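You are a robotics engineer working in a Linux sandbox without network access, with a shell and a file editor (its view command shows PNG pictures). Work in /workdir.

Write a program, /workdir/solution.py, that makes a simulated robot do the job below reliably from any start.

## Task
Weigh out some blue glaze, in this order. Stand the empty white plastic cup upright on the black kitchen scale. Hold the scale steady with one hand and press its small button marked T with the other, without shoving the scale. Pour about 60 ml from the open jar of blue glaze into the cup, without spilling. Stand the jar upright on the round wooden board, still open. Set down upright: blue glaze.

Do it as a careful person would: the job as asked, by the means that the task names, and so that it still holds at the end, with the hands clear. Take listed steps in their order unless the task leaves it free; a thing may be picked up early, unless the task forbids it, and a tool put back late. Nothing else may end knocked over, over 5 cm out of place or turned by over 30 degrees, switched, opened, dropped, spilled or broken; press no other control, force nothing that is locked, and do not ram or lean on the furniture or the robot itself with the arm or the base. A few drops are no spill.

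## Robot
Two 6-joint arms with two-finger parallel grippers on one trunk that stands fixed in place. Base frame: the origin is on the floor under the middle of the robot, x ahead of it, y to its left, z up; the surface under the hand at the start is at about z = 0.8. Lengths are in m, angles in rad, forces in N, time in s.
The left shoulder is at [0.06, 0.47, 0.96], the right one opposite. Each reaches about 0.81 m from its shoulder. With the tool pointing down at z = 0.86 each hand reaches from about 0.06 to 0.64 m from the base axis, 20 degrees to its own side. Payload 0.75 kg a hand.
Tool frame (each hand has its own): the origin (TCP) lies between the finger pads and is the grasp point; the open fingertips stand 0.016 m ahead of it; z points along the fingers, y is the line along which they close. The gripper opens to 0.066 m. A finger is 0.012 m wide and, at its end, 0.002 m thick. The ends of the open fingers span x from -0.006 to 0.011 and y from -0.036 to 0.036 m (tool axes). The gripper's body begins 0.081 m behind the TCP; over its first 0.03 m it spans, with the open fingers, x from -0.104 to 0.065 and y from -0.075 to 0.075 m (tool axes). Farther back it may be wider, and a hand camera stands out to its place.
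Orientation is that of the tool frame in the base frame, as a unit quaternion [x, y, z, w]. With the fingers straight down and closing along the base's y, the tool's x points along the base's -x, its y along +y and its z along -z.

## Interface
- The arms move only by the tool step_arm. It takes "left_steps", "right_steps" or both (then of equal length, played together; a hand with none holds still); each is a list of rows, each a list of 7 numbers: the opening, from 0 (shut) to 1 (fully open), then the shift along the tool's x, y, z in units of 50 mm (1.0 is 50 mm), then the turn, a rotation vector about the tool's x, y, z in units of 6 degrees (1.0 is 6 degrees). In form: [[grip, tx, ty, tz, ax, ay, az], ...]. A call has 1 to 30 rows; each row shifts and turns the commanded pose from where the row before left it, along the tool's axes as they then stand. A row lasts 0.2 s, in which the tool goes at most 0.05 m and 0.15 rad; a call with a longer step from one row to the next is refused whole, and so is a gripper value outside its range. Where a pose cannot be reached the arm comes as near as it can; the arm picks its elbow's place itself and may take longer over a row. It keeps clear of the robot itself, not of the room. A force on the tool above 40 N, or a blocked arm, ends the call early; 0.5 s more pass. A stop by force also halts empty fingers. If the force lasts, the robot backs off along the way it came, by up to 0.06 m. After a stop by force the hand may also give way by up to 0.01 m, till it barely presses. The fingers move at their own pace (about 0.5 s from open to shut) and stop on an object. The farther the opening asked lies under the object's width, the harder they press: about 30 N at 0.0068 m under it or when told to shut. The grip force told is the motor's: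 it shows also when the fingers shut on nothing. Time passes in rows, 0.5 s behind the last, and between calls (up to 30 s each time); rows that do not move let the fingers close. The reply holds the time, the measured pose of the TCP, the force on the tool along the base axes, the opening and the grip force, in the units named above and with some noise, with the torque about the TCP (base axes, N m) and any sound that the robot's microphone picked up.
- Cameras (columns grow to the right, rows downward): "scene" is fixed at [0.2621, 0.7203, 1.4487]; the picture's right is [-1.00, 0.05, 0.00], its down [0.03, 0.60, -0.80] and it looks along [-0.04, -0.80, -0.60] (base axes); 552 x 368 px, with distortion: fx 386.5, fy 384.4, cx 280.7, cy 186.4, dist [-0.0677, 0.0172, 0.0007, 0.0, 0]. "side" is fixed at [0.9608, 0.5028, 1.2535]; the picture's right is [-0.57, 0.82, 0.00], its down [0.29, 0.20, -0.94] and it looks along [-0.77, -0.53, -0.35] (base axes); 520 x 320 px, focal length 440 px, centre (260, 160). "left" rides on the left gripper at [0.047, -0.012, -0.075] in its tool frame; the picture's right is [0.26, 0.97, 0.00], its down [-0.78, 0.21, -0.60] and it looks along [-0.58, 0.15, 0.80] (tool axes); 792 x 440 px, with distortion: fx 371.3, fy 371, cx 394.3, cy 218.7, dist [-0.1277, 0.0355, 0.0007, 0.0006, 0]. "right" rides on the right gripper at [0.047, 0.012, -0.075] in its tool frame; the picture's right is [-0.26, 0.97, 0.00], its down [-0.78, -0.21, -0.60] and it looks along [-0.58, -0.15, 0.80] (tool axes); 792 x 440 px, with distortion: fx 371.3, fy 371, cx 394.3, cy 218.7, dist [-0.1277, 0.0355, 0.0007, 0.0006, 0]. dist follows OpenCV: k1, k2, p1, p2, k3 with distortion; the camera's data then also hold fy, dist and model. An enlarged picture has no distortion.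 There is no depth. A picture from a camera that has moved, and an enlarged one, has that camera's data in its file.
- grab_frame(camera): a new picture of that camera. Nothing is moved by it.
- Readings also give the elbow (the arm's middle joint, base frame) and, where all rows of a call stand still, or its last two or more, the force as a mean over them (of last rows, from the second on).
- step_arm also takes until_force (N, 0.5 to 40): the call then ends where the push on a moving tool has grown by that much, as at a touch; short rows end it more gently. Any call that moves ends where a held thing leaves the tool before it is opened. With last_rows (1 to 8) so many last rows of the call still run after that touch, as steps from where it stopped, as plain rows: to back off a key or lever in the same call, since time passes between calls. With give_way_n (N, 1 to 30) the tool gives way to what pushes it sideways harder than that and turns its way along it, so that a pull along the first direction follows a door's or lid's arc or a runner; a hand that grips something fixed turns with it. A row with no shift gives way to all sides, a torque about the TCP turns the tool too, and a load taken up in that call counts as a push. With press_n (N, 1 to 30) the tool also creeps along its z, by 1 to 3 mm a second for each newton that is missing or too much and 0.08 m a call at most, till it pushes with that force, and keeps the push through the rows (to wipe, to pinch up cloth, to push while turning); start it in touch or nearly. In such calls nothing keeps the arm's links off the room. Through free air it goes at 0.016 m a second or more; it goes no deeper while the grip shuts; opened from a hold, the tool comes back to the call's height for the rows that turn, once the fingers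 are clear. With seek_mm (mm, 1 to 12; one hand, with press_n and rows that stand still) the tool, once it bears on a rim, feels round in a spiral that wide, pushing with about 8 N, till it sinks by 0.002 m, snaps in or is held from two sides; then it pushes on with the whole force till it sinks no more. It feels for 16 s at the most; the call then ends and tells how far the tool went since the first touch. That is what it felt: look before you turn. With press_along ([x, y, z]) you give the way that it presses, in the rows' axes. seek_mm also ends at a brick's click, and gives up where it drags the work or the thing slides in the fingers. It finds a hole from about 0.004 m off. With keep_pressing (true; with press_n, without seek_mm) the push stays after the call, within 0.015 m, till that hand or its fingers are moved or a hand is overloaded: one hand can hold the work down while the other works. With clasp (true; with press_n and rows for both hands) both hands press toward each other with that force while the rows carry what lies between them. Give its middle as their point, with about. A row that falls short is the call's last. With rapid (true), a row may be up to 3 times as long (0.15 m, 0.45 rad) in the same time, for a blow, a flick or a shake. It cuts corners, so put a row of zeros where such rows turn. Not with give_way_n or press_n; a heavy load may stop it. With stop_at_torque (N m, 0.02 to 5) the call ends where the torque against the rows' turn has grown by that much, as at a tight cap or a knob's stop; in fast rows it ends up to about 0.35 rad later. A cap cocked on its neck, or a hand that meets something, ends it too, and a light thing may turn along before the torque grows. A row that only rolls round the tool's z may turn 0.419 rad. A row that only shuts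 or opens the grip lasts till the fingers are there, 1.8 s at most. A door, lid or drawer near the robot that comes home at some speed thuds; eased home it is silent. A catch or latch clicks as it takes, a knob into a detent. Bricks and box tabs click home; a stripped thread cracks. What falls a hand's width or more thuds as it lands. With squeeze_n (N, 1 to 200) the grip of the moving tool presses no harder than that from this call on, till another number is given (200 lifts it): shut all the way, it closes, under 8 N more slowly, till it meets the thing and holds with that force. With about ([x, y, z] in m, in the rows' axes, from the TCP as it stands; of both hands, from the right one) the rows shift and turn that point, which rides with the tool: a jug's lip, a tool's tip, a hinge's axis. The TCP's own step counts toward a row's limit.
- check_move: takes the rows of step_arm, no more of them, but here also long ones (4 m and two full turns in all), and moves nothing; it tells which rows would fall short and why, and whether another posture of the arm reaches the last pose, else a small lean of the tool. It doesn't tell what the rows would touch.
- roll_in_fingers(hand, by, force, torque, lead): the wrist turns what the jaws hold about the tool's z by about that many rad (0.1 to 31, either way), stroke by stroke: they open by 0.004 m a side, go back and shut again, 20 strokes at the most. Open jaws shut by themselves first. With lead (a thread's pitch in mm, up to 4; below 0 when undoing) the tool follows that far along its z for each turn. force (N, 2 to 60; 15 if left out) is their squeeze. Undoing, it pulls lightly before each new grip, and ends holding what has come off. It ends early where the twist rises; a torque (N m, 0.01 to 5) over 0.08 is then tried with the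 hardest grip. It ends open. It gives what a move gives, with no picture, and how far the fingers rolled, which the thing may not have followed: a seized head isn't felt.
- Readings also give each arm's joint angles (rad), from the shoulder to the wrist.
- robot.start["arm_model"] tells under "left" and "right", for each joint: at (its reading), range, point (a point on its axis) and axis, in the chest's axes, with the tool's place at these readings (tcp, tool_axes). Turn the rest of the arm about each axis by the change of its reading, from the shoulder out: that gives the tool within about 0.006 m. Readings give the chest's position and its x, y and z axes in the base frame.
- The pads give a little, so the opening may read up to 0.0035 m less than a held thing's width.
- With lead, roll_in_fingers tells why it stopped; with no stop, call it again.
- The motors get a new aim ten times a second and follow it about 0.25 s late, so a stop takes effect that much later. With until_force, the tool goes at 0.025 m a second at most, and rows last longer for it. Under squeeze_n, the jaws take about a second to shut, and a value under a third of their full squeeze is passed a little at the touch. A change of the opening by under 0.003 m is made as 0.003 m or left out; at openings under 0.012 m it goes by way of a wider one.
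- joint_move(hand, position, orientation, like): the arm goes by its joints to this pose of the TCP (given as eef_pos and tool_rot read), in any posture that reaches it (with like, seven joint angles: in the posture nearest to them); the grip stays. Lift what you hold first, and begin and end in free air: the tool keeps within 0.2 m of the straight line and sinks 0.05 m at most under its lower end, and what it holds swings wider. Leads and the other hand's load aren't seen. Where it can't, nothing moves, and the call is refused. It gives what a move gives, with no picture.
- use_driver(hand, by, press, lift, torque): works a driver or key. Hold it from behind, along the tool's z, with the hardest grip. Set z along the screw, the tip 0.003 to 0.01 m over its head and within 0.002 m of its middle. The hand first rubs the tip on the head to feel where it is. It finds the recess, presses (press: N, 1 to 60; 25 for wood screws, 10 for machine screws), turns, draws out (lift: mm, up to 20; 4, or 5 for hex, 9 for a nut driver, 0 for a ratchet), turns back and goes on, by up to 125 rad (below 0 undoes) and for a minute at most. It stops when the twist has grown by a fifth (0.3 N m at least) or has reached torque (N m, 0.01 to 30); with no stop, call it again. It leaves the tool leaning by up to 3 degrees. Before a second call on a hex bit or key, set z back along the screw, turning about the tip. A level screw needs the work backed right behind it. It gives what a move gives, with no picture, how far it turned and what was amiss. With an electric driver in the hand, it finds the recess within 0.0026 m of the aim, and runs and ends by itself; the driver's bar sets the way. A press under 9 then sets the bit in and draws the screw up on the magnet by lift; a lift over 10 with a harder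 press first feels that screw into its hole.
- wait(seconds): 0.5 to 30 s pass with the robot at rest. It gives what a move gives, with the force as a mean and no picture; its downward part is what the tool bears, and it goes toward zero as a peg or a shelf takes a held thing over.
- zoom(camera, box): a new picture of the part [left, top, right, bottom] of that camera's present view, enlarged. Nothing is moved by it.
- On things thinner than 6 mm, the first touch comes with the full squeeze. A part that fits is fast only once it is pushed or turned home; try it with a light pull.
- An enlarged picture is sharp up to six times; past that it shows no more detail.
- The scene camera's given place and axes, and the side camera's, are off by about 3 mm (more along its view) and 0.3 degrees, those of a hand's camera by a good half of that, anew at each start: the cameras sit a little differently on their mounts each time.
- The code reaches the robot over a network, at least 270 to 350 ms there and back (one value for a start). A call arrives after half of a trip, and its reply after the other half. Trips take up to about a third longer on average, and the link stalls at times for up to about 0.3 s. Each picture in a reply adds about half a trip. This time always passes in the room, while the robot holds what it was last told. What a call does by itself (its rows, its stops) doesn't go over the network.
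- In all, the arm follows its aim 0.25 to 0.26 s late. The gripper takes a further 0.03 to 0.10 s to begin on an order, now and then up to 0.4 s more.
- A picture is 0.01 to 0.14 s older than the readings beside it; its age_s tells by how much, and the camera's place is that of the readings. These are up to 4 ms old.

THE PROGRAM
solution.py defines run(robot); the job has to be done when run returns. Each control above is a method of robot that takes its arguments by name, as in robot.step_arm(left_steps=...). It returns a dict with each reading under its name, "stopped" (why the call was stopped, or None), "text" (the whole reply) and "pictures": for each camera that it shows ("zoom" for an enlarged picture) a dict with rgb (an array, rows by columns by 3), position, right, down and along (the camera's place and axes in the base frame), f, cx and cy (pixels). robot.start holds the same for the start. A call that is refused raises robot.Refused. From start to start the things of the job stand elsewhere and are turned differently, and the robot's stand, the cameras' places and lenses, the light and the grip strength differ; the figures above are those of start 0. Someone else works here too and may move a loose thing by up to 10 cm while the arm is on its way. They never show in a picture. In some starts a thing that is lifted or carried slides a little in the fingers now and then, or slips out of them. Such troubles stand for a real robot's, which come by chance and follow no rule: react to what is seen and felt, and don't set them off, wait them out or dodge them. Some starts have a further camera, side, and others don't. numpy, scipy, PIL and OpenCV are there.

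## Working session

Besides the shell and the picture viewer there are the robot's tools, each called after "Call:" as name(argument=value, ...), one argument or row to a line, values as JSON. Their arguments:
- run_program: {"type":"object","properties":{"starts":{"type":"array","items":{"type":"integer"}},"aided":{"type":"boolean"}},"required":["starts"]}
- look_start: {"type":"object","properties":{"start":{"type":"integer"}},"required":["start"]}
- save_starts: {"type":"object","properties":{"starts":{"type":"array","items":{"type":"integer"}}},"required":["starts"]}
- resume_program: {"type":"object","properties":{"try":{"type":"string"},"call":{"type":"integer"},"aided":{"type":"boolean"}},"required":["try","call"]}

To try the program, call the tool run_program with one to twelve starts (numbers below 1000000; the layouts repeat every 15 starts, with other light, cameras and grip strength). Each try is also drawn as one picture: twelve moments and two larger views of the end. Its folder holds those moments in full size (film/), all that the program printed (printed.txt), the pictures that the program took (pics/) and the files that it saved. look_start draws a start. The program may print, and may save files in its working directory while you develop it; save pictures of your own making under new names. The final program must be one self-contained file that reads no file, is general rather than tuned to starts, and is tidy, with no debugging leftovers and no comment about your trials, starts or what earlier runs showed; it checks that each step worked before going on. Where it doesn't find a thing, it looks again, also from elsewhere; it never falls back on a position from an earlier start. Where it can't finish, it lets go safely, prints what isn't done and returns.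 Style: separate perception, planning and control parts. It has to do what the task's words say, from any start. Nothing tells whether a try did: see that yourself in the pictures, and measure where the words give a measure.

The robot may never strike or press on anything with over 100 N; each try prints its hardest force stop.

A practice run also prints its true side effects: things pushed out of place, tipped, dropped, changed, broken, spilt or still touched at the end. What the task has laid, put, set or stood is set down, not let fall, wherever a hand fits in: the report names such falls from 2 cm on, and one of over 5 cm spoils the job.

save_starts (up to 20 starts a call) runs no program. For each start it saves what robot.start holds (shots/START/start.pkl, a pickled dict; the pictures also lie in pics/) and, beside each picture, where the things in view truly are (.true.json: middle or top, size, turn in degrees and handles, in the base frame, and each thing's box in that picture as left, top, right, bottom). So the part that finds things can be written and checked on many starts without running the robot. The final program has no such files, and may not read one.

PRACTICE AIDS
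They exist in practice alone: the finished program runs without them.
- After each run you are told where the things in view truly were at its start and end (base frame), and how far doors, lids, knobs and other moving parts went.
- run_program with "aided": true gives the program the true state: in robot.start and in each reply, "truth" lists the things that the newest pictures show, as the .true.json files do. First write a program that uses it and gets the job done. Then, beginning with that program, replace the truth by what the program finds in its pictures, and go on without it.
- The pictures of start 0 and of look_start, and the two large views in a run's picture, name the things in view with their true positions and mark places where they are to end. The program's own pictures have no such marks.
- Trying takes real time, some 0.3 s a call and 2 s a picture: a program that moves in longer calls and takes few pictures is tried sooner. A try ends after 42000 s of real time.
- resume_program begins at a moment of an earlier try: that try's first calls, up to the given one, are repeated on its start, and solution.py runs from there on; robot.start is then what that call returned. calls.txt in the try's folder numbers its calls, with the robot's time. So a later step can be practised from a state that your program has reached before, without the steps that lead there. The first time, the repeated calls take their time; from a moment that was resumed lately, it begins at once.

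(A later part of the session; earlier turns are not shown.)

```bash
cd /workdir; cat src/b_perception.py
```

```text
# ======================================================================================
# Perception
# ======================================================================================

# Short pieces of a thing's edges in its own frame, running anticlockwise in the picture.
# polarity: 1 where it is brighter outside, -1 where darker, 0 where either may be;
# blur: how far off the seen edge may lie, in metres.
Edges = namedtuple("Edges", "points tangents polarity blur")


def pick(edges, which):
    return Edges(*(field[which] for field in edges))


def join(parts):
    return Edges(*map(np.concatenate, zip(*parts)))


def trace(loop, spacing, polarity, blur=0.0004):
    """Evenly spaced edge pieces along a closed polygon."""
    sides = np.roll(loop, -1, axis=0) - loop
    lengths = np.linalg.norm(sides, axis=1)
    starts = np.cumsum(lengths) - lengths
    ways = np.arange(spacing / 2, lengths.sum(), spacing)
    index = np.searchsorted(starts, ways, side="right") - 1
    tangents = unit(sides[index])
    points = loop[index] + tangents * (ways - starts[index])[:, None]
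    return Edges(points, tangents, np.full(len(ways), polarity), np.full(len(ways), blur))


def silhouette(hull, eye):
    """The points of a convex body that form its outline when seen from the eye."""
    along = unit(hull.mean(0) - eye)
    right = unit(np.cross(along, UP + 1e-3))
    local = (hull - eye) @ np.array([right, np.cross(right, along), along]).T
    flat = (1000 * local[:, :2] / np.maximum(local[:, 2:], 1e-3)).astype(np.float32)
    return hull[cv2.convexHull(flat, clockwise=False, returnPoints=False)[:, 0]]


def seen_through_mouth(edges, eye, radius):
    share = eye[2] / (eye[2] - edges.points[:, 2:])
    crossings = eye + share * (edges.points - eye)
    return pick(edges, np.linalg.norm(crossings[:, :2], axis=1) < radius)


def facing(edges, eye):
    outward = np.cross(edges.tangents, UP)
    return pick(edges, (outward * unit(eye - edges.points)).sum(1) > 0.2)


def edges_of(name, eye):
    """The edges that a thing shows to an eye, which is given in the thing's frame."""
    shape = SHAPES[name]
    vessel = name in VESSELS
    outline = trace(silhouette(shape.hull, eye), 0.004 if vessel else 0.007, int(not vessel))
    on_floor = outline.points[:, 2] < 0.005 - shape.height
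    outline.blur[on_floor] = 0.0015
    if name == "board":
        return outline
    if name == "scale":
        return join([outline, trace(DISPLAY_OUTLINE, 0.003, -1, 0.0002)])
    parts = [pick(outline, outline.points[:, 2] < -0.004)]
    if name == "cup":
        floor = trace(ring(0.030, -0.072), 0.005, 1, 0.0015)
        parts += [trace(ring(0.039, 0), 0.003, 0, 0.0008), seen_through_mouth(floor, eye, 0.035)]
    else:
        neck = trace(ring(0.0295, -0.019), 0.004, 1, 0.0006)
        parts += [trace(ring(0.0322, 0), 0.005, 0), trace(ring(0.0295, 0), 0.004, 1),
                  seen_through_mouth(neck, eye, 0.027),
                  facing(trace(ring(0.0340, -0.0135), 0.004, -1), eye),
                  facing(trace(ring(0.0345, -0.0167), 0.004, 1), eye)]
    return join(parts)


class View:
    """One picture with the data of its camera."""

    def __init__(self, camera, picture):
        self.camera = camera
        self.rgb = np.asarray(picture["rgb"], np.float32)
        self.size = np.array(self.rgb.shape[1::-1])
        self.pose = frame_of(picture["position"], [picture[k] for k in ("right", "down", "along")])
        self.focal = np.array([picture["f"], picture.get("fy", picture["f"])])
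        self.centre = np.array([picture["cx"], picture["cy"]])
        self.distortion = np.array(picture.get("dist", np.zeros(5)), float)
        self.free = None
        self._slopes = {}

    def pixels(self, points):
        """Where points of the camera's frame appear."""
        x, y = np.moveaxis(points[..., :2] / np.maximum(points[..., 2:], 1e-3), -1, 0)
        k1, k2, p1, p2, k3 = self.distortion
        r2 = np.minimum(x * x + y * y, 4)
        gain = 1 + r2 * (k1 + r2 * (k2 + r2 * k3))
        bent = np.stack([x * gain + 2 * p1 * x * y + p2 * (r2 + 2 * x * x),
                         y * gain + 2 * p2 * x * y + p1 * (r2 + 2 * y * y)], axis=-1)
        return bent * self.focal + self.centre

    def project(self, edges, in_camera):
        """Pixels of the edge pieces, and their outward normals in the picture."""
        pixels = self.pixels(carry(in_camera, edges.points))
        ahead = self.pixels(carry(in_camera, edges.points + 1e-4 * edges.tangents))
        return pixels, unit((ahead - pixels)[..., ::-1] * [-1, 1])

    def inside(self, pixels, border=4):
        return ((pixels > border) & (pixels < self.size - 1 - border)).all(-1)

    def mask_out(self, pose, spheres):
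        """Note which parts of the table are behind the spheres."""
        grid = np.stack(np.meshgrid(*(np.arange(1.5, n, 4) for n in self.size)), axis=-1)
        matrix = np.c_[np.diag([*self.focal, 0])[:, :2], [*self.centre, 1]]
        flat = cv2.undistortPoints(grid.reshape(-1, 1, 2), matrix, self.distortion)[:, 0]
        rays = np.c_[flat, np.ones(len(flat))] @ pose[:3, :3].T
        ranges = (pose[2, 3] - TABLE) / np.maximum(-rays[:, 2:], 0.1)
        covered = hidden(place(pose), place(pose) + rays * ranges, spheres)
        self.free = ~covered.reshape(grid.shape[:2])

    def visible(self, pixels):
        cells = np.clip(pixels, 0, self.size - 5).astype(int) // 4
        return self.inside(pixels) & self.free[cells[..., 1], cells[..., 0]]

    def blue_share(self, outline):
        """How much of what lies within these pixels is blue."""
        within = np.zeros(self.rgb.shape[:2], np.uint8)
        cv2.fillConvexPoly(within, cv2.convexHull(outline.astype(np.int32)), 1)
        red, _, blue = self.rgb[within > 0].T
        return np.sum(blue + 15 > 1.28 * (red + 15)) / max(len(red), 1)

    def grey(self, name):
        return self.rgb @ np.float32(SHAPES[name].colour)

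    def slopes(self, name, blur):
        """Direction of the brightness slope at each pixel: length 1 at clear edges, else less."""
        blur = 0.8 * 1.3 ** round(np.log(max(blur / 0.8, 1)) / np.log(1.3))
        if (name, blur) not in self._slopes:
            smooth = cv2.GaussianBlur(np.log(self.grey(name) + 20), (0, 0), blur)
            slope = np.dstack(np.gradient(smooth)[::-1])
            strength = np.linalg.norm(slope, axis=2, keepdims=True)
            floor = max(SHAPES[name].faintest / (2.5 * blur), np.percentile(strength[::4, ::4], 50))
            self._slopes[name, blur] = slope / np.hypot(strength, floor)
        return self._slopes[name, blur]

    def agreement(self, name, edges, pixels, normals, blur):
        """For each edge piece: near 1 if the picture has such an edge there, 0 if unseen."""
        cells = np.clip(pixels + 0.5, 0, self.size - 1).astype(int)
        slope = self.slopes(name, blur)[cells[..., 1], cells[..., 0]]
        across = (slope * normals).sum(-1)
        either = 2 * across ** 2 - (slope ** 2).sum(-1)
        signed = either.clip(0) * np.sign(across) * edges.polarity
        return np.where(edges.polarity == 0, either, signed) * self.visible(pixels)

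    def nearest_edges(self, name, polarity, pixels, normals, window):
        """Distance along each normal to the picture's edge, and whether there is one."""
        steps = np.arange(-window, window + 0.01, 0.5)
        beside = np.multiply.outer([-1.5, 0, 1.5], normals[:, ::-1] * [1, -1])
        spots = (pixels + beside)[:, :, None] + steps[:, None] * normals[:, None]
        grey = cv2.GaussianBlur(self.grey(name), (0, 0), 0.7)
        profiles = map_coordinates(grey, [spots[..., 1], spots[..., 0]], order=1, mode="nearest")
        profiles = profiles.mean(0)
        slope = np.gradient(profiles, 0.5, axis=1)
        slope = np.where(polarity[:, None] == 0, np.abs(slope), slope * polarity[:, None])
        peaks = np.zeros_like(slope)
        peaks[:, 1:-1] = slope[:, 1:-1] * (slope[:, 1:-1] > np.maximum(slope[:, :-2], slope[:, 2:]))
        best = (np.sqrt(peaks.clip(0)) * np.exp(-0.5 * (steps / window) ** 2)).argmax(1).clip(1)
        before, peak, after = (slope[np.arange(len(best)), best + k] for k in (-1, 0, 1))
        fine = 0.25 * (after - before) / np.maximum(2 * peak - before - after, 1e-6)
        clear = peaks[np.arange(len(best)), best] > SHAPES[name].faintest * profiles.mean(1) / 5
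        return steps[best] + fine.clip(-0.25, 0.25), clear


def read_display(view, in_camera):
    """The grams that the scale shows, from 0 to 99, or None where they cannot be read."""
    cells = np.array([[[".-+#".index(c) for c in digit] for digit in line.split()]
                      for line in DIGITS.strip().splitlines()], np.float32)
    glyphs = [cv2.resize(cells[:, digit], None, fx=3, fy=3) for digit in range(10)]
    across, up = np.meshgrid(np.arange(-14.5, 15), -np.arange(-20.5, 21))
    window = np.stack([across, up, 0 * up], axis=-1) * DIGIT_CELL / 3 + DISPLAY + NUMBER_MIDDLE
    grey = view.grey("scale")

    def ink_at(slot):
        pixels = view.pixels(carry(in_camera, window + [slot * DIGIT_PITCH, 0, 0]))
        patch = map_coordinates(grey, [pixels[..., 1], pixels[..., 0]], order=1)
        return -cv2.GaussianBlur(patch, (0, 0), 1)

    def digit_at(slot):
        ink = ink_at(slot)
        fits = [cv2.matchTemplate(ink, glyph, cv2.TM_CCOEFF_NORMED).max() for glyph in glyphs]
        second, best = np.sort(fits)[-2:]
        return int(np.argmax(fits)) if best > 0.82 and 1 - second > 1.5 * (1 - best) else None

    tens, ones = digit_at(-0.5), digit_at(0.5)
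    if tens and ones is not None:
        return 10 * tens + ones
    blank_before = ink_at(-1)[8:-8, 8:-8].std() < 0.3 * ink_at(0).std()
    return digit_at(0) if blank_before else None


class Tracker:
    """Kalman filter over the errors of arms and cameras and the poses of the things.

    It is fed by fitting the things' edges to pictures. A held thing rides on its hand.
    """

    JOINT_ERROR = np.array([2.0, 1.2, 1.5, 4.0, 2.5, 3.5]) * DEG
    JOINT_PLAY = np.array([0.12, 0.15, 0.2, 0.3, 0.3, 0.3]) * DEG
    HAND_MOUNT = np.array([0.002] * 3 + [0.2 * DEG] * 3)
    FIXED_MOUNT = np.array([0.003, 0.003, 0.006] + [0.3 * DEG] * 3)
    JUST_FOUND = np.array([0.008, 0.008, 0.0005, 0.002, 0.002, 4 * DEG])
    NUDGED = np.array([0.0006, 0.0006, 0, 0, 0, 0.15 * DEG])
    GRIPPED = np.array([0.0015, 0.0015, 0.0015, 1.5 * DEG, 1.5 * DEG, 1.5 * DEG])
    SLID = np.array([0.0015, 0.0002, 0.002, 0.3 * DEG, 3 * DEG, 0.5 * DEG])
    CONVINCING = {"scale": 0.42, "board": 0.42, "cup": 0.36, "jar": 0.36}
    SURE = {"scale": 0.5, "board": 0.5, "cup": 0.45, "jar": 0.45}

    def __init__(self, arms, fixed_cameras):
        self.arms = arms
        errors = {camera: self.FIXED_MOUNT for camera in fixed_cameras}
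        for side in SIDES:
            errors.update({side: self.HAND_MOUNT, side + " joints": self.JOINT_ERROR,
                           side + " play": self.JOINT_PLAY})
        errors.update({name: np.zeros(6) for name in SHAPES})
        self.part = {key: slice(6 * k, 6 * k + 6) for k, key in enumerate(errors)}
        self.state = np.zeros(6 * len(errors))
        self.covariance = np.diag(np.concatenate(list(errors.values())) ** 2)
        self.anchor, self.holder = {}, {}
        self.last_looked = {side: arms[side].angles for side in SIDES}
        self.random = np.random.default_rng(0)

    # ---- present estimates; a stack of states gives a stack of poses

    def _get(self, key, state):
        return (self.state if state is None else state)[..., self.part[key]]

    def _correction(self, key, state):
        values = self._get(key, state)
        return frame(values[..., :3], values[..., 3:])

    def offsets(self, side, state=None):
        """True joint angles less their readings."""
        return self._get(side + " joints", state) + self._get(side + " play", state)

    def angles(self, side, state=None):
        return self.arms[side].angles + self.offsets(side, state)

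    def tool(self, side, state=None):
        return self.arms[side].kinematics.pose(self.angles(side, state))

    def spheres(self, side):
        return self.arms[side].kinematics.spheres(self.angles(side), self.arms[side].gap)

    def camera(self, name, told, state=None):
        """True pose of a camera whose pose is told as given."""
        if name in SIDES:
            told = self.tool(name, state) @ np.linalg.inv(self.arms[name].pose) @ told
        return told @ self._correction(name, state)

    def thing(self, name, state=None):
        if name in self.holder:
            return self.tool(self.holder[name], state) @ self.in_hand(name, state)
        return self.anchor[name] @ self._correction(name, state)

    def in_hand(self, name, state=None):
        return self._correction(name, state) @ self.anchor[name]

    def blockers(self, camera):
        """The arms' spheres as they stand in a camera's way, with a margin."""
        parts = [np.delete(self.spheres(side), CAMERA_SPHERE, axis=0) + [0, 0, 0, 0.0015]
                 if side == camera else self.spheres(side) + [0, 0, 0, 0.006] for side in SIDES]
        return np.vstack(parts)

    def unhidden(self, name, eye, points):
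        """Which points of a thing are not behind one of the other vessels."""
        others = [vessel_spheres(other, self.thing(other)) + [0, 0, 0, 0.002]
                  for other in VESSELS if other != name and other in self.anchor]
        return ~hidden(eye, points, np.vstack(others + [np.zeros((1, 4))]))

    # ---- changes that are known without looking

    def _restart(self, name, anchor, spread):
        self.anchor[name] = anchor
        part = self.part[name]
        self.state[part] = self.covariance[part, :] = self.covariance[:, part] = 0
        self._loosen(name, spread)

    def _loosen(self, key, spread):
        self.covariance[self.part[key], self.part[key]] += np.diag(np.square(spread))

    def stands_at(self, name, pose):
        self.holder.pop(name, None)
        self._restart(name, pose, self.JUST_FOUND)

    def picked_up(self, name, side, pose):
        self._restart(name, np.linalg.inv(self.tool(side)) @ pose, self.GRIPPED)
        self.holder[name] = side

    def let_go(self, name):
        """The thing is taken to stand upright under where it was held."""
        foot = foot_of(name, self.thing(name))
        self.stands_at(name, standing(name, foot, floor=self.floor_at(foot)))

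    def may_have_slid(self, name, times=1):
        self._loosen(name, times * self.SLID)

    def held_by(self, side):
        return next((name for name, holder in self.holder.items() if holder == side), None)

    def _let_time_pass(self, camera, names):
        """Forget an arm's play as far as it has moved, and let the things have shifted."""
        if camera in SIDES:
            angles, part = self.arms[camera].angles, self.part[camera + " play"]
            kept = np.exp(-0.1 - np.linalg.norm(angles - self.last_looked[camera]) / 0.6)
            self.last_looked[camera] = angles
            self.state[part] *= kept
            self.covariance[part, :] *= kept
            self.covariance[:, part] *= kept
            self._loosen(camera + " play", self.JOINT_PLAY * np.sqrt(1 - kept ** 2))
        for name in names:
            if name not in self.holder:
                self._loosen(name, self.NUDGED)

    # ---- fitting edges to a picture

    def _in_camera(self, view, name, state):
        return np.linalg.inv(self.camera(view.camera, view.pose, state)) @ self.thing(name, state)

    def _showing(self, view, name, state):
        """The edges that the thing should show in the view, their share of all, pixels a metre."""
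        in_camera = self._in_camera(view, name, state)
        edges = edges_of(name, place(np.linalg.inv(in_camera)))
        eye = place(self.camera(view.camera, view.pose, state))
        shown = (view.visible(view.pixels(carry(in_camera, edges.points)))
                 & self.unhidden(name, eye, carry(self.thing(name, state), edges.points)))
        return pick(edges, shown), shown.mean(), view.focal[0] / max(in_camera[2, 3], 0.05)

    def score(self, view, name, state):
        """How well the picture bears out the thing's pose; None if too little of it shows."""
        edges, share, scale = self._showing(view, name, state)
        if share < 0.2:
            return None
        pixels, normals = view.project(edges, self._in_camera(view, name, state))
        agreement = view.agreement(name, edges, pixels, normals, 0.0008 * scale)
        weights = (normals @ heading(np.arange(6) * np.pi / 6)[:, :2].T) ** 4
        by_direction = agreement @ weights / (weights.sum(0) + 1)
        return (by_direction.mean() + by_direction.min()) / 2

    def _align_roughly(self, view, names, state):
        """Sample the plausible states, ever more narrowly, for the one that fits best."""
        values, vectors = np.linalg.eigh(self.covariance)
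        root = vectors * np.sqrt(values.clip(0))
        shown = {name: self._showing(view, name, state)[0] for name in names}
        shown = {name: pick(edges, slice(None, None, 2)) for name, edges in shown.items()}
        centres, width = np.zeros((1, len(state))), 1.2
        for count in (5000, 1500, 1000, 600, 600, 600, 600):
            draws = centres[np.arange(count) % len(centres)]
            draws[len(centres):] += width * self.random.normal(size=draws.shape)[len(centres):]
            states = state + draws @ root.T
            spread, total = [], 0
            projected = {name: view.project(edges, self._in_camera(view, name, states))
                         for name, edges in shown.items() if len(edges.points)}
            if not projected:
                return state
            for pixels, _ in projected.values():
                spread.append(np.median(np.abs(pixels[::len(centres)] - pixels[0]).max(-1)))
            if max(spread) < 2:
                break
            for name, (pixels, normals) in projected.items():
                blur = np.clip(max(spread) / 5, 1.5, 7)
                total = total + view.agreement(name, shown[name], pixels, normals, blur).sum(-1)
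            centres, width = draws[np.argsort(-total)[:12]], width * 0.45
        return state + centres[0] @ root.T

    def _fit(self, view, names):
        """State and covariance after the picture, by an iterated robust Kalman update."""
        state, covariance = self._align_roughly(view, names, self.state), self.covariance
        step, identity = 1e-5, np.eye(len(state))
        for window in (6, 4, 3, 2, 2):
            information, pull = np.zeros_like(identity), np.zeros(len(state))
            for name in names:
                edges, _, scale = self._showing(view, name, state)
                if len(edges.points) < 10:
                    continue
                in_camera = self._in_camera(view, name, np.vstack([state, state + step * identity]))
                pixels, normals = view.project(edges, in_camera[0])
                moved = view.pixels(carry(in_camera[1:], edges.points))
                jacobian = ((moved - pixels) * normals).sum(-1).T / step
                distance, clear = view.nearest_edges(name, edges.polarity, pixels, normals,
                                                     round(window * max(1, scale / 1500)))
                noise = np.hypot(0.4, edges.blur * scale)
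                weight = clear / (noise ** 2 + (2 * distance / window) ** 2 * 2) / 6
                information += jacobian.T @ (weight[:, None] * jacobian)
                pull += jacobian.T @ (weight * (distance + jacobian @ (state - self.state)))
            covariance = np.linalg.solve(identity + self.covariance @ information, self.covariance)
            state = self.state + covariance @ pull
        return state, (covariance + covariance.T) / 2

    def observe(self, view, names, needed=CONVINCING):
        """Refine the estimates by a picture. Returns the things that it shows where expected."""
        self._let_time_pass(view.camera, names)
        view.mask_out(self.camera(view.camera, view.pose), self.blockers(view.camera))
        names = [name for name in names if self.score(view, name, self.state) is not None]
        while names:
            state, covariance = self._fit(view, names)
            merit = {name: (self.score(view, name, state) or 0) - needed[name] for name in names}
            worst = min(names, key=merit.get)
            if merit[worst] > 0:
                self.state, self.covariance = state, covariance
                break
            names.remove(worst)
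        return names

    # ---- searching

    def _candidates(self, view, name, area, floor):
        """Poses in an area at which the picture looks most like the thing, best first."""
        camera = self.camera(view.camera, view.pose)
        step = 0.005 if name in VESSELS else 0.008
        tile = np.array([[x, y, 0] for x in range(-6, 6) for y in range(-6, 6)]) * step
        middles = itertools.product(*(np.arange(low + 6 * step, high + 6 * step, 12 * step)
                                      for low, high in area.T))
        yaws = np.arange(0, np.pi, 6 * DEG) if name == "scale" else [0.0]
        found = []
        for middle, yaw in itertools.product(middles, yaws):
            in_camera = np.linalg.inv(camera) @ standing(name, middle, yaw, floor)
            scale = view.focal[0] / max(in_camera[2, 3], 0.05)
            if not view.inside(view.pixels(place(in_camera)), -0.1 * scale):
                continue
            edges = edges_of(name, place(np.linalg.inv(in_camera)))
            if name == "scale":
                edges = pick(edges, np.flatnonzero(edges.polarity > 0)[::2])
            points = carry(in_camera, edges.points) + (tile @ camera[:3, :3])[:, None]
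            pixels, normals = view.pixels(points), view.project(edges, in_camera)[1]
            total = view.agreement(name, edges, pixels, normals, 0.45 * step * scale).sum(-1)
            merit = total / (0.75 * view.visible(pixels).sum(-1) + 0.25 * len(edges.points))
            found.append((merit.max(), middle + tile[merit.argmax(), :2], yaw))
        best = []
        for _, position, yaw in sorted(found, key=lambda entry: -entry[0]):
            if all(np.linalg.norm(position - other) > 0.015 for other, _ in best):
                best.append((position, yaw))
        ends = (0, np.pi) if name == "scale" else (0,)
        return [standing(name, position, yaw + end, floor)
                for position, yaw in best[:4] for end in ends]

    def _floors(self, name, area):
        """The heights at which a thing may stand in an area, each with its part of the area."""
        floors = [(TABLE, area)]
        for support in SUPPORTS if name in VESSELS else ():
            if support in self.anchor:
                top = place(self.thing(support))
                low, high = np.maximum(area[0], top[:2] - 0.11), np.minimum(area[1], top[:2] + 0.11)
                floors.append((TABLE + SHAPES[support].height, np.array([low, high])))
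        return floors

    def support_at(self, point, margin=0.0):
        """The scale or the board if the point is over it, else None."""
        return next((name for name in SUPPORTS if name in self.anchor
                     and lies_over(name, self.thing(name), point, margin)), None)

    def floor_at(self, point):
        support = self.support_at(point)
        return TABLE + (SHAPES[support].height if support else 0)

    def _is_possible(self, view, name):
        """A vessel stands on what is under it, is not the other vessel, and only the jar is blue."""
        if name not in VESSELS:
            return True
        foot = foot_of(name, self.thing(name))
        others = [foot_of(other, self.thing(other))
                  for other in VESSELS if other != name and other in self.anchor]
        outline = view.pixels(carry(self._in_camera(view, name, None), SHAPES[name].hull))
        return (abs(foot[2] - self.floor_at(foot)) < 0.004
                and all(np.linalg.norm(foot - other) > 0.06 for other in others)
                and (view.blue_share(outline) > 0.012) == (name == "jar"))

    def memory(self):
        return self.state.copy(), self.covariance.copy(), dict(self.anchor)

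    def recall(self, memory):
        self.state, self.covariance, self.anchor = (item.copy() for item in memory)

    def guesses(self, view, name, area):
        """Where in an area a picture seems to show a standing thing, as memories, best first."""
        view.mask_out(self.camera(view.camera, view.pose), self.blockers(view.camera))
        before, found = self.memory(), []
        for floor, part in self._floors(name, area):
            for pose in self._candidates(view, name, part, floor):
                self.stands_at(name, pose)
                self.state, self.covariance = self._fit(view, [name])
                score = self.score(view, name, self.state) or 0
                if score > 0.5 * self.CONVINCING[name] and self._is_possible(view, name):
                    found.append((score, self.memory()))
                self.recall(before)
        return [memory for _, memory in sorted(found, key=lambda entry: -entry[0])]


class Eyes:
    """Takes the pictures and keeps the tracker up to date with them."""

    def __init__(self, robot, arms):
        self.robot, self.arms = robot, arms
        self.lenses = {camera: View(camera, picture)
                       for camera, picture in robot.start["pictures"].items()}
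        self.fixed = [camera for camera in self.lenses if camera not in SIDES]
        self.mounts = {side: np.linalg.inv(arms[side].pose) @ self.lenses[side].pose
                       for side in SIDES}
        self.tracker = Tracker(arms, self.fixed)

    def _pose(self, camera):
        if camera in SIDES:
            return self.tracker.camera(camera, self.arms[camera].pose @ self.mounts[camera])
        return self.tracker.camera(camera, self.lenses[camera].pose)

    def share_in_view(self, camera, pose, points, blockers):
        """How many of the points a camera at this pose would see."""
        lens = self.lenses[camera]
        inside = lens.inside(lens.pixels(carry(np.linalg.inv(pose), points)), border=12)
        return (inside & ~hidden(place(pose), points, blockers)).mean(-1)

    def _in_view(self, camera, name, points):
        """The share of these points of a thing that a camera sees as it stands."""
        pose, points = self._pose(camera), carry(self.tracker.thing(name), points)
        unhidden = self.tracker.unhidden(name, place(pose), points)
        if not unhidden.any():
            return 0
        blockers = self.tracker.blockers(camera)
        return unhidden.mean() * self.share_in_view(camera, pose, points[unhidden], blockers)

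    def _whole(self, camera):
        return View(camera, self.robot.grab_frame(camera=camera)["pictures"][camera])

    def _enlarged(self, camera, name, points):
        """A picture of the part of a camera's view that holds these points of a thing."""
        lens = self.lenses[camera]
        in_camera = np.linalg.inv(self._pose(camera)) @ self.tracker.thing(name)
        pixels = lens.pixels(carry(in_camera, points)).clip(0, lens.size)
        half = lens.size * np.clip(((np.ptp(pixels, axis=0) * 0.6 + 8) / lens.size).max(), 0.085, 0.5)
        middle = np.clip((pixels.min(0) + pixels.max(0)) / 2, half, lens.size - half)
        box = [int(round(edge)) for edge in (*(middle - half), *(middle + half))]
        return View(camera, self.robot.zoom(camera=camera, box=box)["pictures"]["zoom"])

    def look(self, camera):
        """Refine all that a camera has in view. Returns the things that are where expected."""
        return self.tracker.observe(self._whole(camera), list(self.tracker.anchor))

    def confirms(self, camera, name):
        """Whether a camera shows a thing where it is expected."""
        hull = SHAPES[name].hull
        if self._in_view(camera, name, hull) < 0.15:
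            return False
        if camera in SIDES:
            return name in self.look(camera)
        return name in self.tracker.observe(self._enlarged(camera, name, hull), [name])

    def search(self, camera, name, area):
        """Look for a thing all over an area, and check a find in an enlarged picture."""
        before = self.tracker.memory()
        for guess in self.tracker.guesses(self._whole(camera), name, area)[:3]:
            self.tracker.recall(guess)
            view = self._enlarged(camera, name, SHAPES[name].hull)
            if self.tracker.observe(view, [name], self.tracker.SURE):
                return True
        self.tracker.recall(before)
        return False

    def grams(self, camera):
        """What the scale shows, or None if this camera cannot read it."""
        if self._in_view(camera, "scale", DISPLAY_OUTLINE) < 0.9:
            return None
        view = self._enlarged(camera, "scale", DISPLAY + ring(0.04, 0))
        if not self.tracker.observe(view, ["scale"]):
            return None
        in_camera = np.linalg.inv(self.tracker.camera(camera, view.pose)) @ self.tracker.thing("scale")
        return read_display(view, in_camera)
```

```bash
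cd /workdir; cat src/c_planning.py src/d_control.py
```

```text
# ======================================================================================
# Planning
# ======================================================================================

UPSIDE_DOWN = spin(0, np.pi)
HOVER = 0.07
PINCH_GAP = 0.03


def pinch(name, flipped, lean):
    """The tool's pose in a vessel's frame when it pinches the wall at -x, across from the lip."""
    inward = {"cup": -6 * DEG, "jar": 12 * DEG}[name]
    return (frame([-SHAPES[name].rim, 0, -0.002]) @ spin(1, inward) @ spin(0, lean)
            @ spin(2, np.pi / 2 + np.pi * flipped) @ UPSIDE_DOWN @ frame([-0.004, 0, 0]))


def pouring(cup, azimuth, tilt):
    """The jar's pose when it leans this way with its lip as low over the cup as is safe."""
    jar, spare = SHAPES["jar"], 0.012
    bulge, to_rim = jar.radius - jar.rim, SHAPES["cup"].radius - 0.003
    wall_clear = (bulge + spare + to_rim * np.cos(tilt)) / np.maximum(np.sin(tilt), 0.1)
    foot_clear = jar.height * np.cos(tilt) + bulge * np.sin(tilt) + spare + 0.003
    height = np.maximum(np.minimum(wall_clear, foot_clear), 0.032)
    lip = place(cup) + np.multiply.outer(height, UP) - 0.003 * heading(azimuth)
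    return frame(lip) @ spin(2, azimuth) @ spin(1, tilt) @ frame([-jar.rim, 0, 0])


def barrier(distance, tight):
    """A cost that is 1 where a distance is tight, and grows steeply below that."""
    return (tight / np.maximum(distance, tight / 30)) ** 2


def cheapest(costs, what, limit=6):
    if not costs.min() < limit:
        raise Trouble(f"found no safe way to {what}")
    return np.unravel_index(costs.argmin(), costs.shape)


class Planner:
    """Chooses poses and ways that keep within the joints' range and clear of everything."""

    POUR_TILTS = np.array([0, 25, 45, 60, 78]) * DEG
    AZIMUTHS = all_round(24)

    def __init__(self, arms, eyes):
        self.arms, self.eyes, self.tracker = arms, eyes, eyes.tracker

    # ---- costs

    def _vessels(self, ignore=()):
        """The spheres of the known vessels."""
        return np.vstack([np.zeros((1, 4))] + [
            vessel_spheres(name, self.tracker.thing(name))
            for name in VESSELS if name in self.tracker.anchor and name not in ignore])

    def _obstacles(self, side, ignore=()):
        trunk = with_radius(np.outer(np.linspace(TABLE, 1.4, 9), UP), 0.06)
        others = self.tracker.spheres(OTHER[side]) + [0, 0, 0, 0.012]
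        return np.vstack([trunk, others, self._vessels([*ignore, self.tracker.held_by(side)])])

    def _strain(self, side, angles, gap, obstacles, load=None):
        """How awkward postures are; a load is given as spheres in the tool frame."""
        kinematics = self.arms[side].kinematics
        low, high = kinematics.limits.T
        room = np.minimum(np.minimum(angles - low, high - angles).min(-1), angles[..., 4] - 0.05)
        spheres = kinematics.spheres(angles, gap)
        body = spheres[..., 2 * len(FINGER):, :]
        if load is not None:
            carried = with_radius(carry(kinematics.pose(angles), load[:, :3]), load[:, 3])
            spheres = np.concatenate([spheres, carried], axis=-2)
        skyline = TABLE + np.interp(body[..., 0] + body[..., 3], [0.44, 0.54, 0.6], [0.04, 0.1, 0.2])
        intrusion = (skyline - body[..., 2] + body[..., 3]).max(-1).clip(0)
        return (barrier(room, 0.1) + barrier(apart(spheres, obstacles), 0.007)
                + barrier((body[..., 2] - body[..., 3]).min(-1) - TABLE - 0.02, 0.01) + 12 * intrusion)

    def _rate(self, side, poses, gap, obstacles):
        """Joint angles and cost of each row of poses that a hand is to go through."""
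        angles = self.arms[side].kinematics.solve(poses)
        jumps = np.abs(np.diff(angles, axis=-2)).max((-2, -1), initial=0)
        costs = self._strain(side, angles, gap, obstacles).max(-1) + barrier(2 - jumps, 0.4)
        return angles[..., 0, :], costs

    @staticmethod
    def _travel(angles, others):
        return 0.08 * np.abs(angles - others).max(-1)

    # ---- ways

    def _empty_ways(self, side, stops):
        kinematics = self.arms[side].kinematics
        start, lifted, over, goal = stops
        rise, sink = (kinematics.solve(blend(a, b, np.linspace(0, 1, 8)))
                      for a, b in ((start, lifted), (over, goal)))
        rest = kinematics.solve(self.resting(side))
        for middle in ((rise[-1] + sink[0]) / 2, rest, np.r_[rest[:3], sink[0, 3:]]):
            yield np.vstack([rise, np.linspace(rise[-1], middle, 14), np.linspace(middle, sink[0], 14), sink])

    def _loaded_ways(self, side, name, stops):
        """Ways on which a held vessel stays upright, turning either way round."""
        in_hand = self.tracker.in_hand(name)
        start, lifted, over, goal = (stop @ in_hand for stop in stops)
        shares = np.linspace(0, 1, 28)
        for extra in (0, 2 * np.pi, -2 * np.pi):
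            poses = np.vstack([blend(start, lifted, np.linspace(0, 1, 8)),
                               blend(lifted, over, shares) @ spin(2, extra * shares),
                               blend(over, goal, np.linspace(0, 1, 8))])
            yield self.arms[side].kinematics.solve(poses @ np.linalg.inv(in_hand))

    def route(self, side, goal):
        """Joint angles along a free way to a pose, no higher than need be."""
        start, name = self.tracker.tool(side), self.tracker.held_by(side)
        ways = []
        for level in TABLE + np.array([0.125, 0.16, 0.2, 0.25, 0.32]):
            lifted, over = (raised(pose, max(0, level - pose[2, 3])) for pose in (start, goal))
            stops = start, lifted, over, goal
            ways += self._loaded_ways(side, name, stops) if name else self._empty_ways(side, stops)
        ways = np.array(ways)
        load = vessel_spheres(name, self.tracker.in_hand(name)) if name else None
        strain = self._strain(side, ways, self.arms[side].gap, self._obstacles(side), load)
        steps = np.abs(np.diff(ways, axis=1)).max(-1)
        heights = place(self.arms[side].kinematics.pose(ways))[..., 2]
        sag = (heights[:, [7, -8]].min(-1) - heights[:, 7:-7].min(-1) - 0.01).clip(0)
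        costs = ((strain - strain[:, [0, -1]].max(-1, keepdims=True)).max(-1) + 0.1 * steps.sum(-1)
                 + 20 * sag + 20 * (steps.max(-1) > 0.5))
        return ways[cheapest(costs, f"move the {side} arm")]

    def resting(self, side):
        outward = 1 if side == "left" else -1
        return frame([0.24, 0.36 * outward, TABLE + 0.28]) @ spin(2, np.pi - 0.6 * outward) @ UPSIDE_DOWN

    # ---- looking

    def viewpoint(self, side, targets, seen_from=(), ignore=(), coming=np.zeros((0, 4))):
        """A pose from which a hand's camera sees the targets, unlike the postures given.

        It keeps clear of the spheres that are coming, and looks past them.
        """
        azimuth, zenith, distance, roll, nod = grid(
            all_round(10), np.array([8, 25, 40, 52]) * DEG, [0.3, 0.38], all_round(8), [0, 14 * DEG])
        cameras = (frame(targets.mean(0)) @ spin(2, azimuth) @ spin(1, zenith) @ raised(UPSIDE_DOWN, distance)
                   @ spin(2, roll) @ spin(0, -nod))
        poses = cameras @ np.linalg.inv(self.eyes.mounts[side])
        kinematics = self.arms[side].kinematics
        angles = kinematics.solve(poses)
        keep = (poses[:, 2, 3] > TABLE + 0.16) & (self._strain(side, angles, FULL_GAP, np.zeros((1, 4))) < 2)
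        if not keep.any():
            raise Trouble(f"the {side} arm has no place to look from")
        cameras, poses, angles = cameras[keep], poses[keep], angles[keep]
        own = np.delete(kinematics.spheres(angles, FULL_GAP), CAMERA_SPHERE, axis=1)
        others = np.vstack([self._obstacles(side, ignore), coming])
        blockers = np.concatenate([own, np.broadcast_to(others, (len(own),) + others.shape)], axis=1)
        seen = self.eyes.share_in_view(side, cameras, targets, blockers + [0, 0, 0, 0.004])
        costs = (self._strain(side, angles, FULL_GAP, others + [0, 0, 0, 0.015]) + 4 * (1 - seen)
                 + 0.6 * zenith[keep] ** 2 + self._travel(angles, self.tracker.angles(side)))
        for posture in seen_from:
            costs += 1.5 * np.exp(-np.sum(((angles - posture) * [2, 2, 2, 2, 2, 0.7]) ** 2, axis=1) / 2)
        return poses[cheapest(costs, f"look with the {side} hand")]

    # ---- handling the vessels

    def _hovering(self, poses):
        return np.stack([raised(poses, HOVER), poses], axis=-3)

    def spots_on(self, name, support):
        """Poses of a vessel on the scale or the board, in that one's frame, and their costs."""
        middle = PAN if support == "scale" else np.zeros(3)
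        shifts = np.vstack([np.zeros(3), ring(0.03, 0, 8)])
        shift, yaw = grid(np.arange(len(shifts)), self.AZIMUTHS)
        return raised(frame(middle + shifts[shift]) @ spin(2, yaw), SHAPES[name].height), 0.4 * (shift > 0)

    def _rate_spots(self, side, name, support, grip):
        spots, costs = self.spots_on(name, support)
        vessels = self.tracker.thing(support) @ spots
        angles, strain = self._rate(side, self._hovering(vessels @ grip), PINCH_GAP, self._obstacles(side, [name]))
        crowding = barrier(apart(vessel_spheres(name, vessels), self._vessels([name])), 0.007)
        return angles, costs + strain + crowding

    def _rate_pours(self, side, grip):
        jars = pouring(self.tracker.thing("cup"), *np.meshgrid(self.AZIMUTHS, self.POUR_TILTS, indexing="ij"))
        return self._rate(side, jars @ grip, 0.003, self._obstacles(side, ["jar"]))

    def grasp(self, name, support):
        """The hand, the turn of the vessel's frame, and the grip that suit all that is to follow."""
        sides = [side for side in SIDES if not self.tracker.held_by(side)]
        grips = list(itertools.product(sides, (0, 1), np.array([0, 18, -18, 34, -34]) * DEG))
        costs = []
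        for side, flipped, lean in grips:
            grip = pinch(name, flipped, lean)
            poses = self.tracker.thing(name) @ spin(2, self.AZIMUTHS) @ grip
            angles, cost = self._rate(side, self._hovering(poses), PINCH_GAP, self._obstacles(side, [name]))
            cost += 3 * lean ** 2 + 0.5 * self._travel(angles, self.tracker.angles(side))
            if cost.min() < 6:
                stations = [self._rate_spots(side, name, support, grip)]
                stations += [self._rate_pours(side, grip)] if name == "jar" else []
                for later, later_cost in stations:
                    cost += (later_cost + self._travel(angles[:, None], later)).min(-1)
            costs.append(cost)
        which, azimuth = cheapest(np.array(costs), f"take the {name}", limit=9)
        side, flipped, lean = grips[which]
        return side, spin(2, self.AZIMUTHS[azimuth]), pinch(name, flipped, lean)

    def spot(self, name, support):
        """Where in the support's frame the held vessel is best stood."""
        side = self.tracker.holder[name]
        angles, costs = self._rate_spots(side, name, support, np.linalg.inv(self.tracker.in_hand(name)))
        best = cheapest(costs + self._travel(angles, self.tracker.angles(side)), f"set down the {name}")
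        return self.spots_on(name, support)[0][best]

    def pour(self):
        """The way in which the held jar is best tipped, and the spheres that it and the arm sweep."""
        side = self.tracker.holder["jar"]
        kinematics, grip = self.arms[side].kinematics, np.linalg.inv(self.tracker.in_hand("jar"))
        angles, costs = self._rate_pours(side, grip)
        azimuth = self.AZIMUTHS[cheapest(costs + self._travel(angles, self.tracker.angles(side)), "pour")]
        jars = pouring(self.tracker.thing("cup"), azimuth, self.POUR_TILTS)
        swept = [kinematics.spheres(kinematics.solve(jars @ grip), 0.003), vessel_spheres("jar", jars)]
        return azimuth, np.concatenate(swept, axis=1).reshape(-1, 4)

    # ---- taring

    def _fingertip_options(self, side, spot, easy_lean):
        """The best poses, in the scale's frame, for shut fingers on a spot; costs; spheres."""
        leans = np.vstack([np.zeros(3)] + [ring(lean * DEG, 0, 10) for lean in (13, 26, 39)])
        lean, yaw = grid(np.arange(len(leans)), all_round(12))
        local = frame(spot, leans[lean]) @ spin(2, yaw) @ UPSIDE_DOWN @ frame(-FINGERTIP)
        poses = self._hovering(self.tracker.thing("scale") @ local)
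        angles, costs = self._rate(side, poses, 0, self._vessels())
        costs += (0.4 * (leans[lean] ** 2).sum(-1) / easy_lean ** 2
                  + 0.5 * self._travel(angles, self.tracker.angles(side)))
        best = np.argsort(costs)[:120]
        kinematics = self.arms[side].kinematics
        spheres = kinematics.spheres(kinematics.solve(poses[best]), 0)[..., 2 * len(FINGER) - 1:-5, :]
        return local[best], costs[best], spheres.reshape(len(best), -1, 4)

    def tare(self):
        """The hand that steadies the scale, and in the scale's frame its pose and the other's."""
        options, costs = [], []
        for side in SIDES:
            holds, hold_costs, holders = self._fingertip_options(side, STEADY_SPOT, 35 * DEG)
            presses, press_costs, pressers = self._fingertip_options(OTHER[side], BUTTON, 22 * DEG)
            gaps = np.array([apart(holder, pressers) for holder in holders])
            options.append((holds, presses))
            costs.append(hold_costs[:, None] + press_costs + barrier(gaps, 0.018))
        which, hold, press = cheapest(np.array(costs), "reach the scale with both hands", limit=9)
        return SIDES[which], options[which][0][hold], options[which][1][press]


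# ======================================================================================
# Control
# ======================================================================================


class Arm:
    """An arm's last readings, and what it was last told."""

    def __init__(self, start, side):
        self.side, self.kinematics = side, Kinematics(start, side)
        self.read(start)
        self.command, self.opening = self.angles, min(self.gap / FULL_GAP, 1.0)

    def read(self, reply):
        self.angles = self.kinematics.from_readings(reply[self.side + "_joint angles"])
        self.pose = self.kinematics.pose(self.angles)
        self.gap = reply[self.side + "_finger_gap"]
        self.lift = reply[self.side + "_wrist_force"][2]


class Controller:
    """Moves the arms along true joint angles, allowing for their errors and their friction."""

    LAG = np.array([0.12, 0.75, 0.4, 0.25, 0.2, 0.2]) * DEG
    ROW_SHIFT, ROW_TURN, MOST_ROWS = 0.028, 0.10, 30
    FEELING_STEP = 0.0025

    def __init__(self, robot, arms, tracker):
        self.robot, self.arms, self.tracker = robot, arms, tracker
        self.clicked = False

    def _take(self, reply):
        for arm in self.arms.values():
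            arm.read(reply)
        self.clicked = "click" in reply["text"]

    def _send(self, side, rows, **options):
        reply = self.robot.step_arm(**{side + "_steps": np.round(rows, 5).tolist()}, **options)
        self._take(reply)
        if reply["stopped"]:
            self.arms[side].command = self.arms[side].angles
            raise Trouble(f"the {side} arm was stopped: {reply['stopped']}")

    def _play(self, side, wanted):
        """One call through these joint readings; each joint's aim leads it by its lag."""
        arm = self.arms[side]
        lead = arm.command - arm.angles
        low, high = np.minimum(-self.LAG, lead), np.maximum(self.LAG, lead)
        commands = [arm.command]
        for angles, change in zip(wanted, np.diff(wanted, axis=0, prepend=arm.angles[None])):
            lead = np.clip(lead + 6 * change, low, high)
            commands.append(angles + lead)
        poses = arm.kinematics.pose(np.array(commands))
        steps = np.linalg.inv(poses[:-1]) @ poses[1:]
        rows = np.c_[np.full(len(steps), arm.opening), place(steps) / 0.05, turn_of(steps) / (6 * DEG)]
        self._send(side, rows)
        arm.command = commands[-1]

    def follow(self, side, way, pace=1.0):
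        """Go along a way of true joint angles, in legs that start and end gently."""
        way = way - self.tracker.offsets(side)
        poses = self.arms[side].kinematics.pose(way)
        steps = np.linalg.inv(poses[:-1]) @ poses[1:]
        lengths = np.maximum(np.linalg.norm(place(steps), axis=1) / self.ROW_SHIFT,
                             np.linalg.norm(turn_of(steps), axis=1) / self.ROW_TURN)
        marks = np.r_[0, np.cumsum(lengths / pace + 1e-6)]
        legs = int(np.ceil(marks[-1] * 1.3 / self.MOST_ROWS))
        count = int(np.ceil(marks[-1] * 1.3 / legs))
        shares = np.arange(1, count + 1) / count
        shares += 0.6 * shares * (1 - shares) * (2 * shares - 1)
        for leg in range(legs):
            at = (leg + shares) * marks[-1] / legs
            self._play(side, np.transpose([np.interp(at, marks, joint) for joint in way.T]))

    def reach(self, side, goal, pace=0.4, tolerance=0.0015):
        """Go straight to a pose, and correct what is left over."""
        kinematics = self.arms[side].kinematics
        for _ in range(3):
            way = kinematics.solve(blend(self.tracker.tool(side), goal, np.linspace(0, 1, 12)))
            if np.abs(np.diff(way, axis=0)).max() > 0.4:
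                raise Trouble(f"the {side} arm cannot go straight on")
            self.follow(side, way, pace)
            if np.linalg.norm(place(self.tracker.tool(side) - goal)) < tolerance:
                break

    def rise(self, side, height, pace=0.4):
        self.reach(side, raised(self.tracker.tool(side), height), pace, np.inf)

    def touch(self, side, pose, force, beyond):
        """Lower the hand in small steps till it bears on what is expected at this pose.

        Returns False if it gets too far beyond that without the force growing or a click.
        """
        arm = self.arms[side]
        self.reach(side, raised(pose, 0.012), pace=0.25)
        self.rise(side, -0.005, pace=0.15)
        free = arm.lift
        for _ in range(24):
            self.rise(side, -self.FEELING_STEP)
            if arm.lift - free > force or self.clicked:
                return True
            if self.tracker.tool(side)[2, 3] < pose[2, 3] - beyond:
                break
        return False

    def grip(self, side, gap, **options):
        arm = self.arms[side]
        if options or arm.opening != gap / FULL_GAP:
            arm.opening = gap / FULL_GAP
            self._send(side, [[arm.opening, 0, 0, 0, 0, 0, 0]], **options)

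    def wait(self, seconds):
        self._take(self.robot.wait(seconds=seconds))
```

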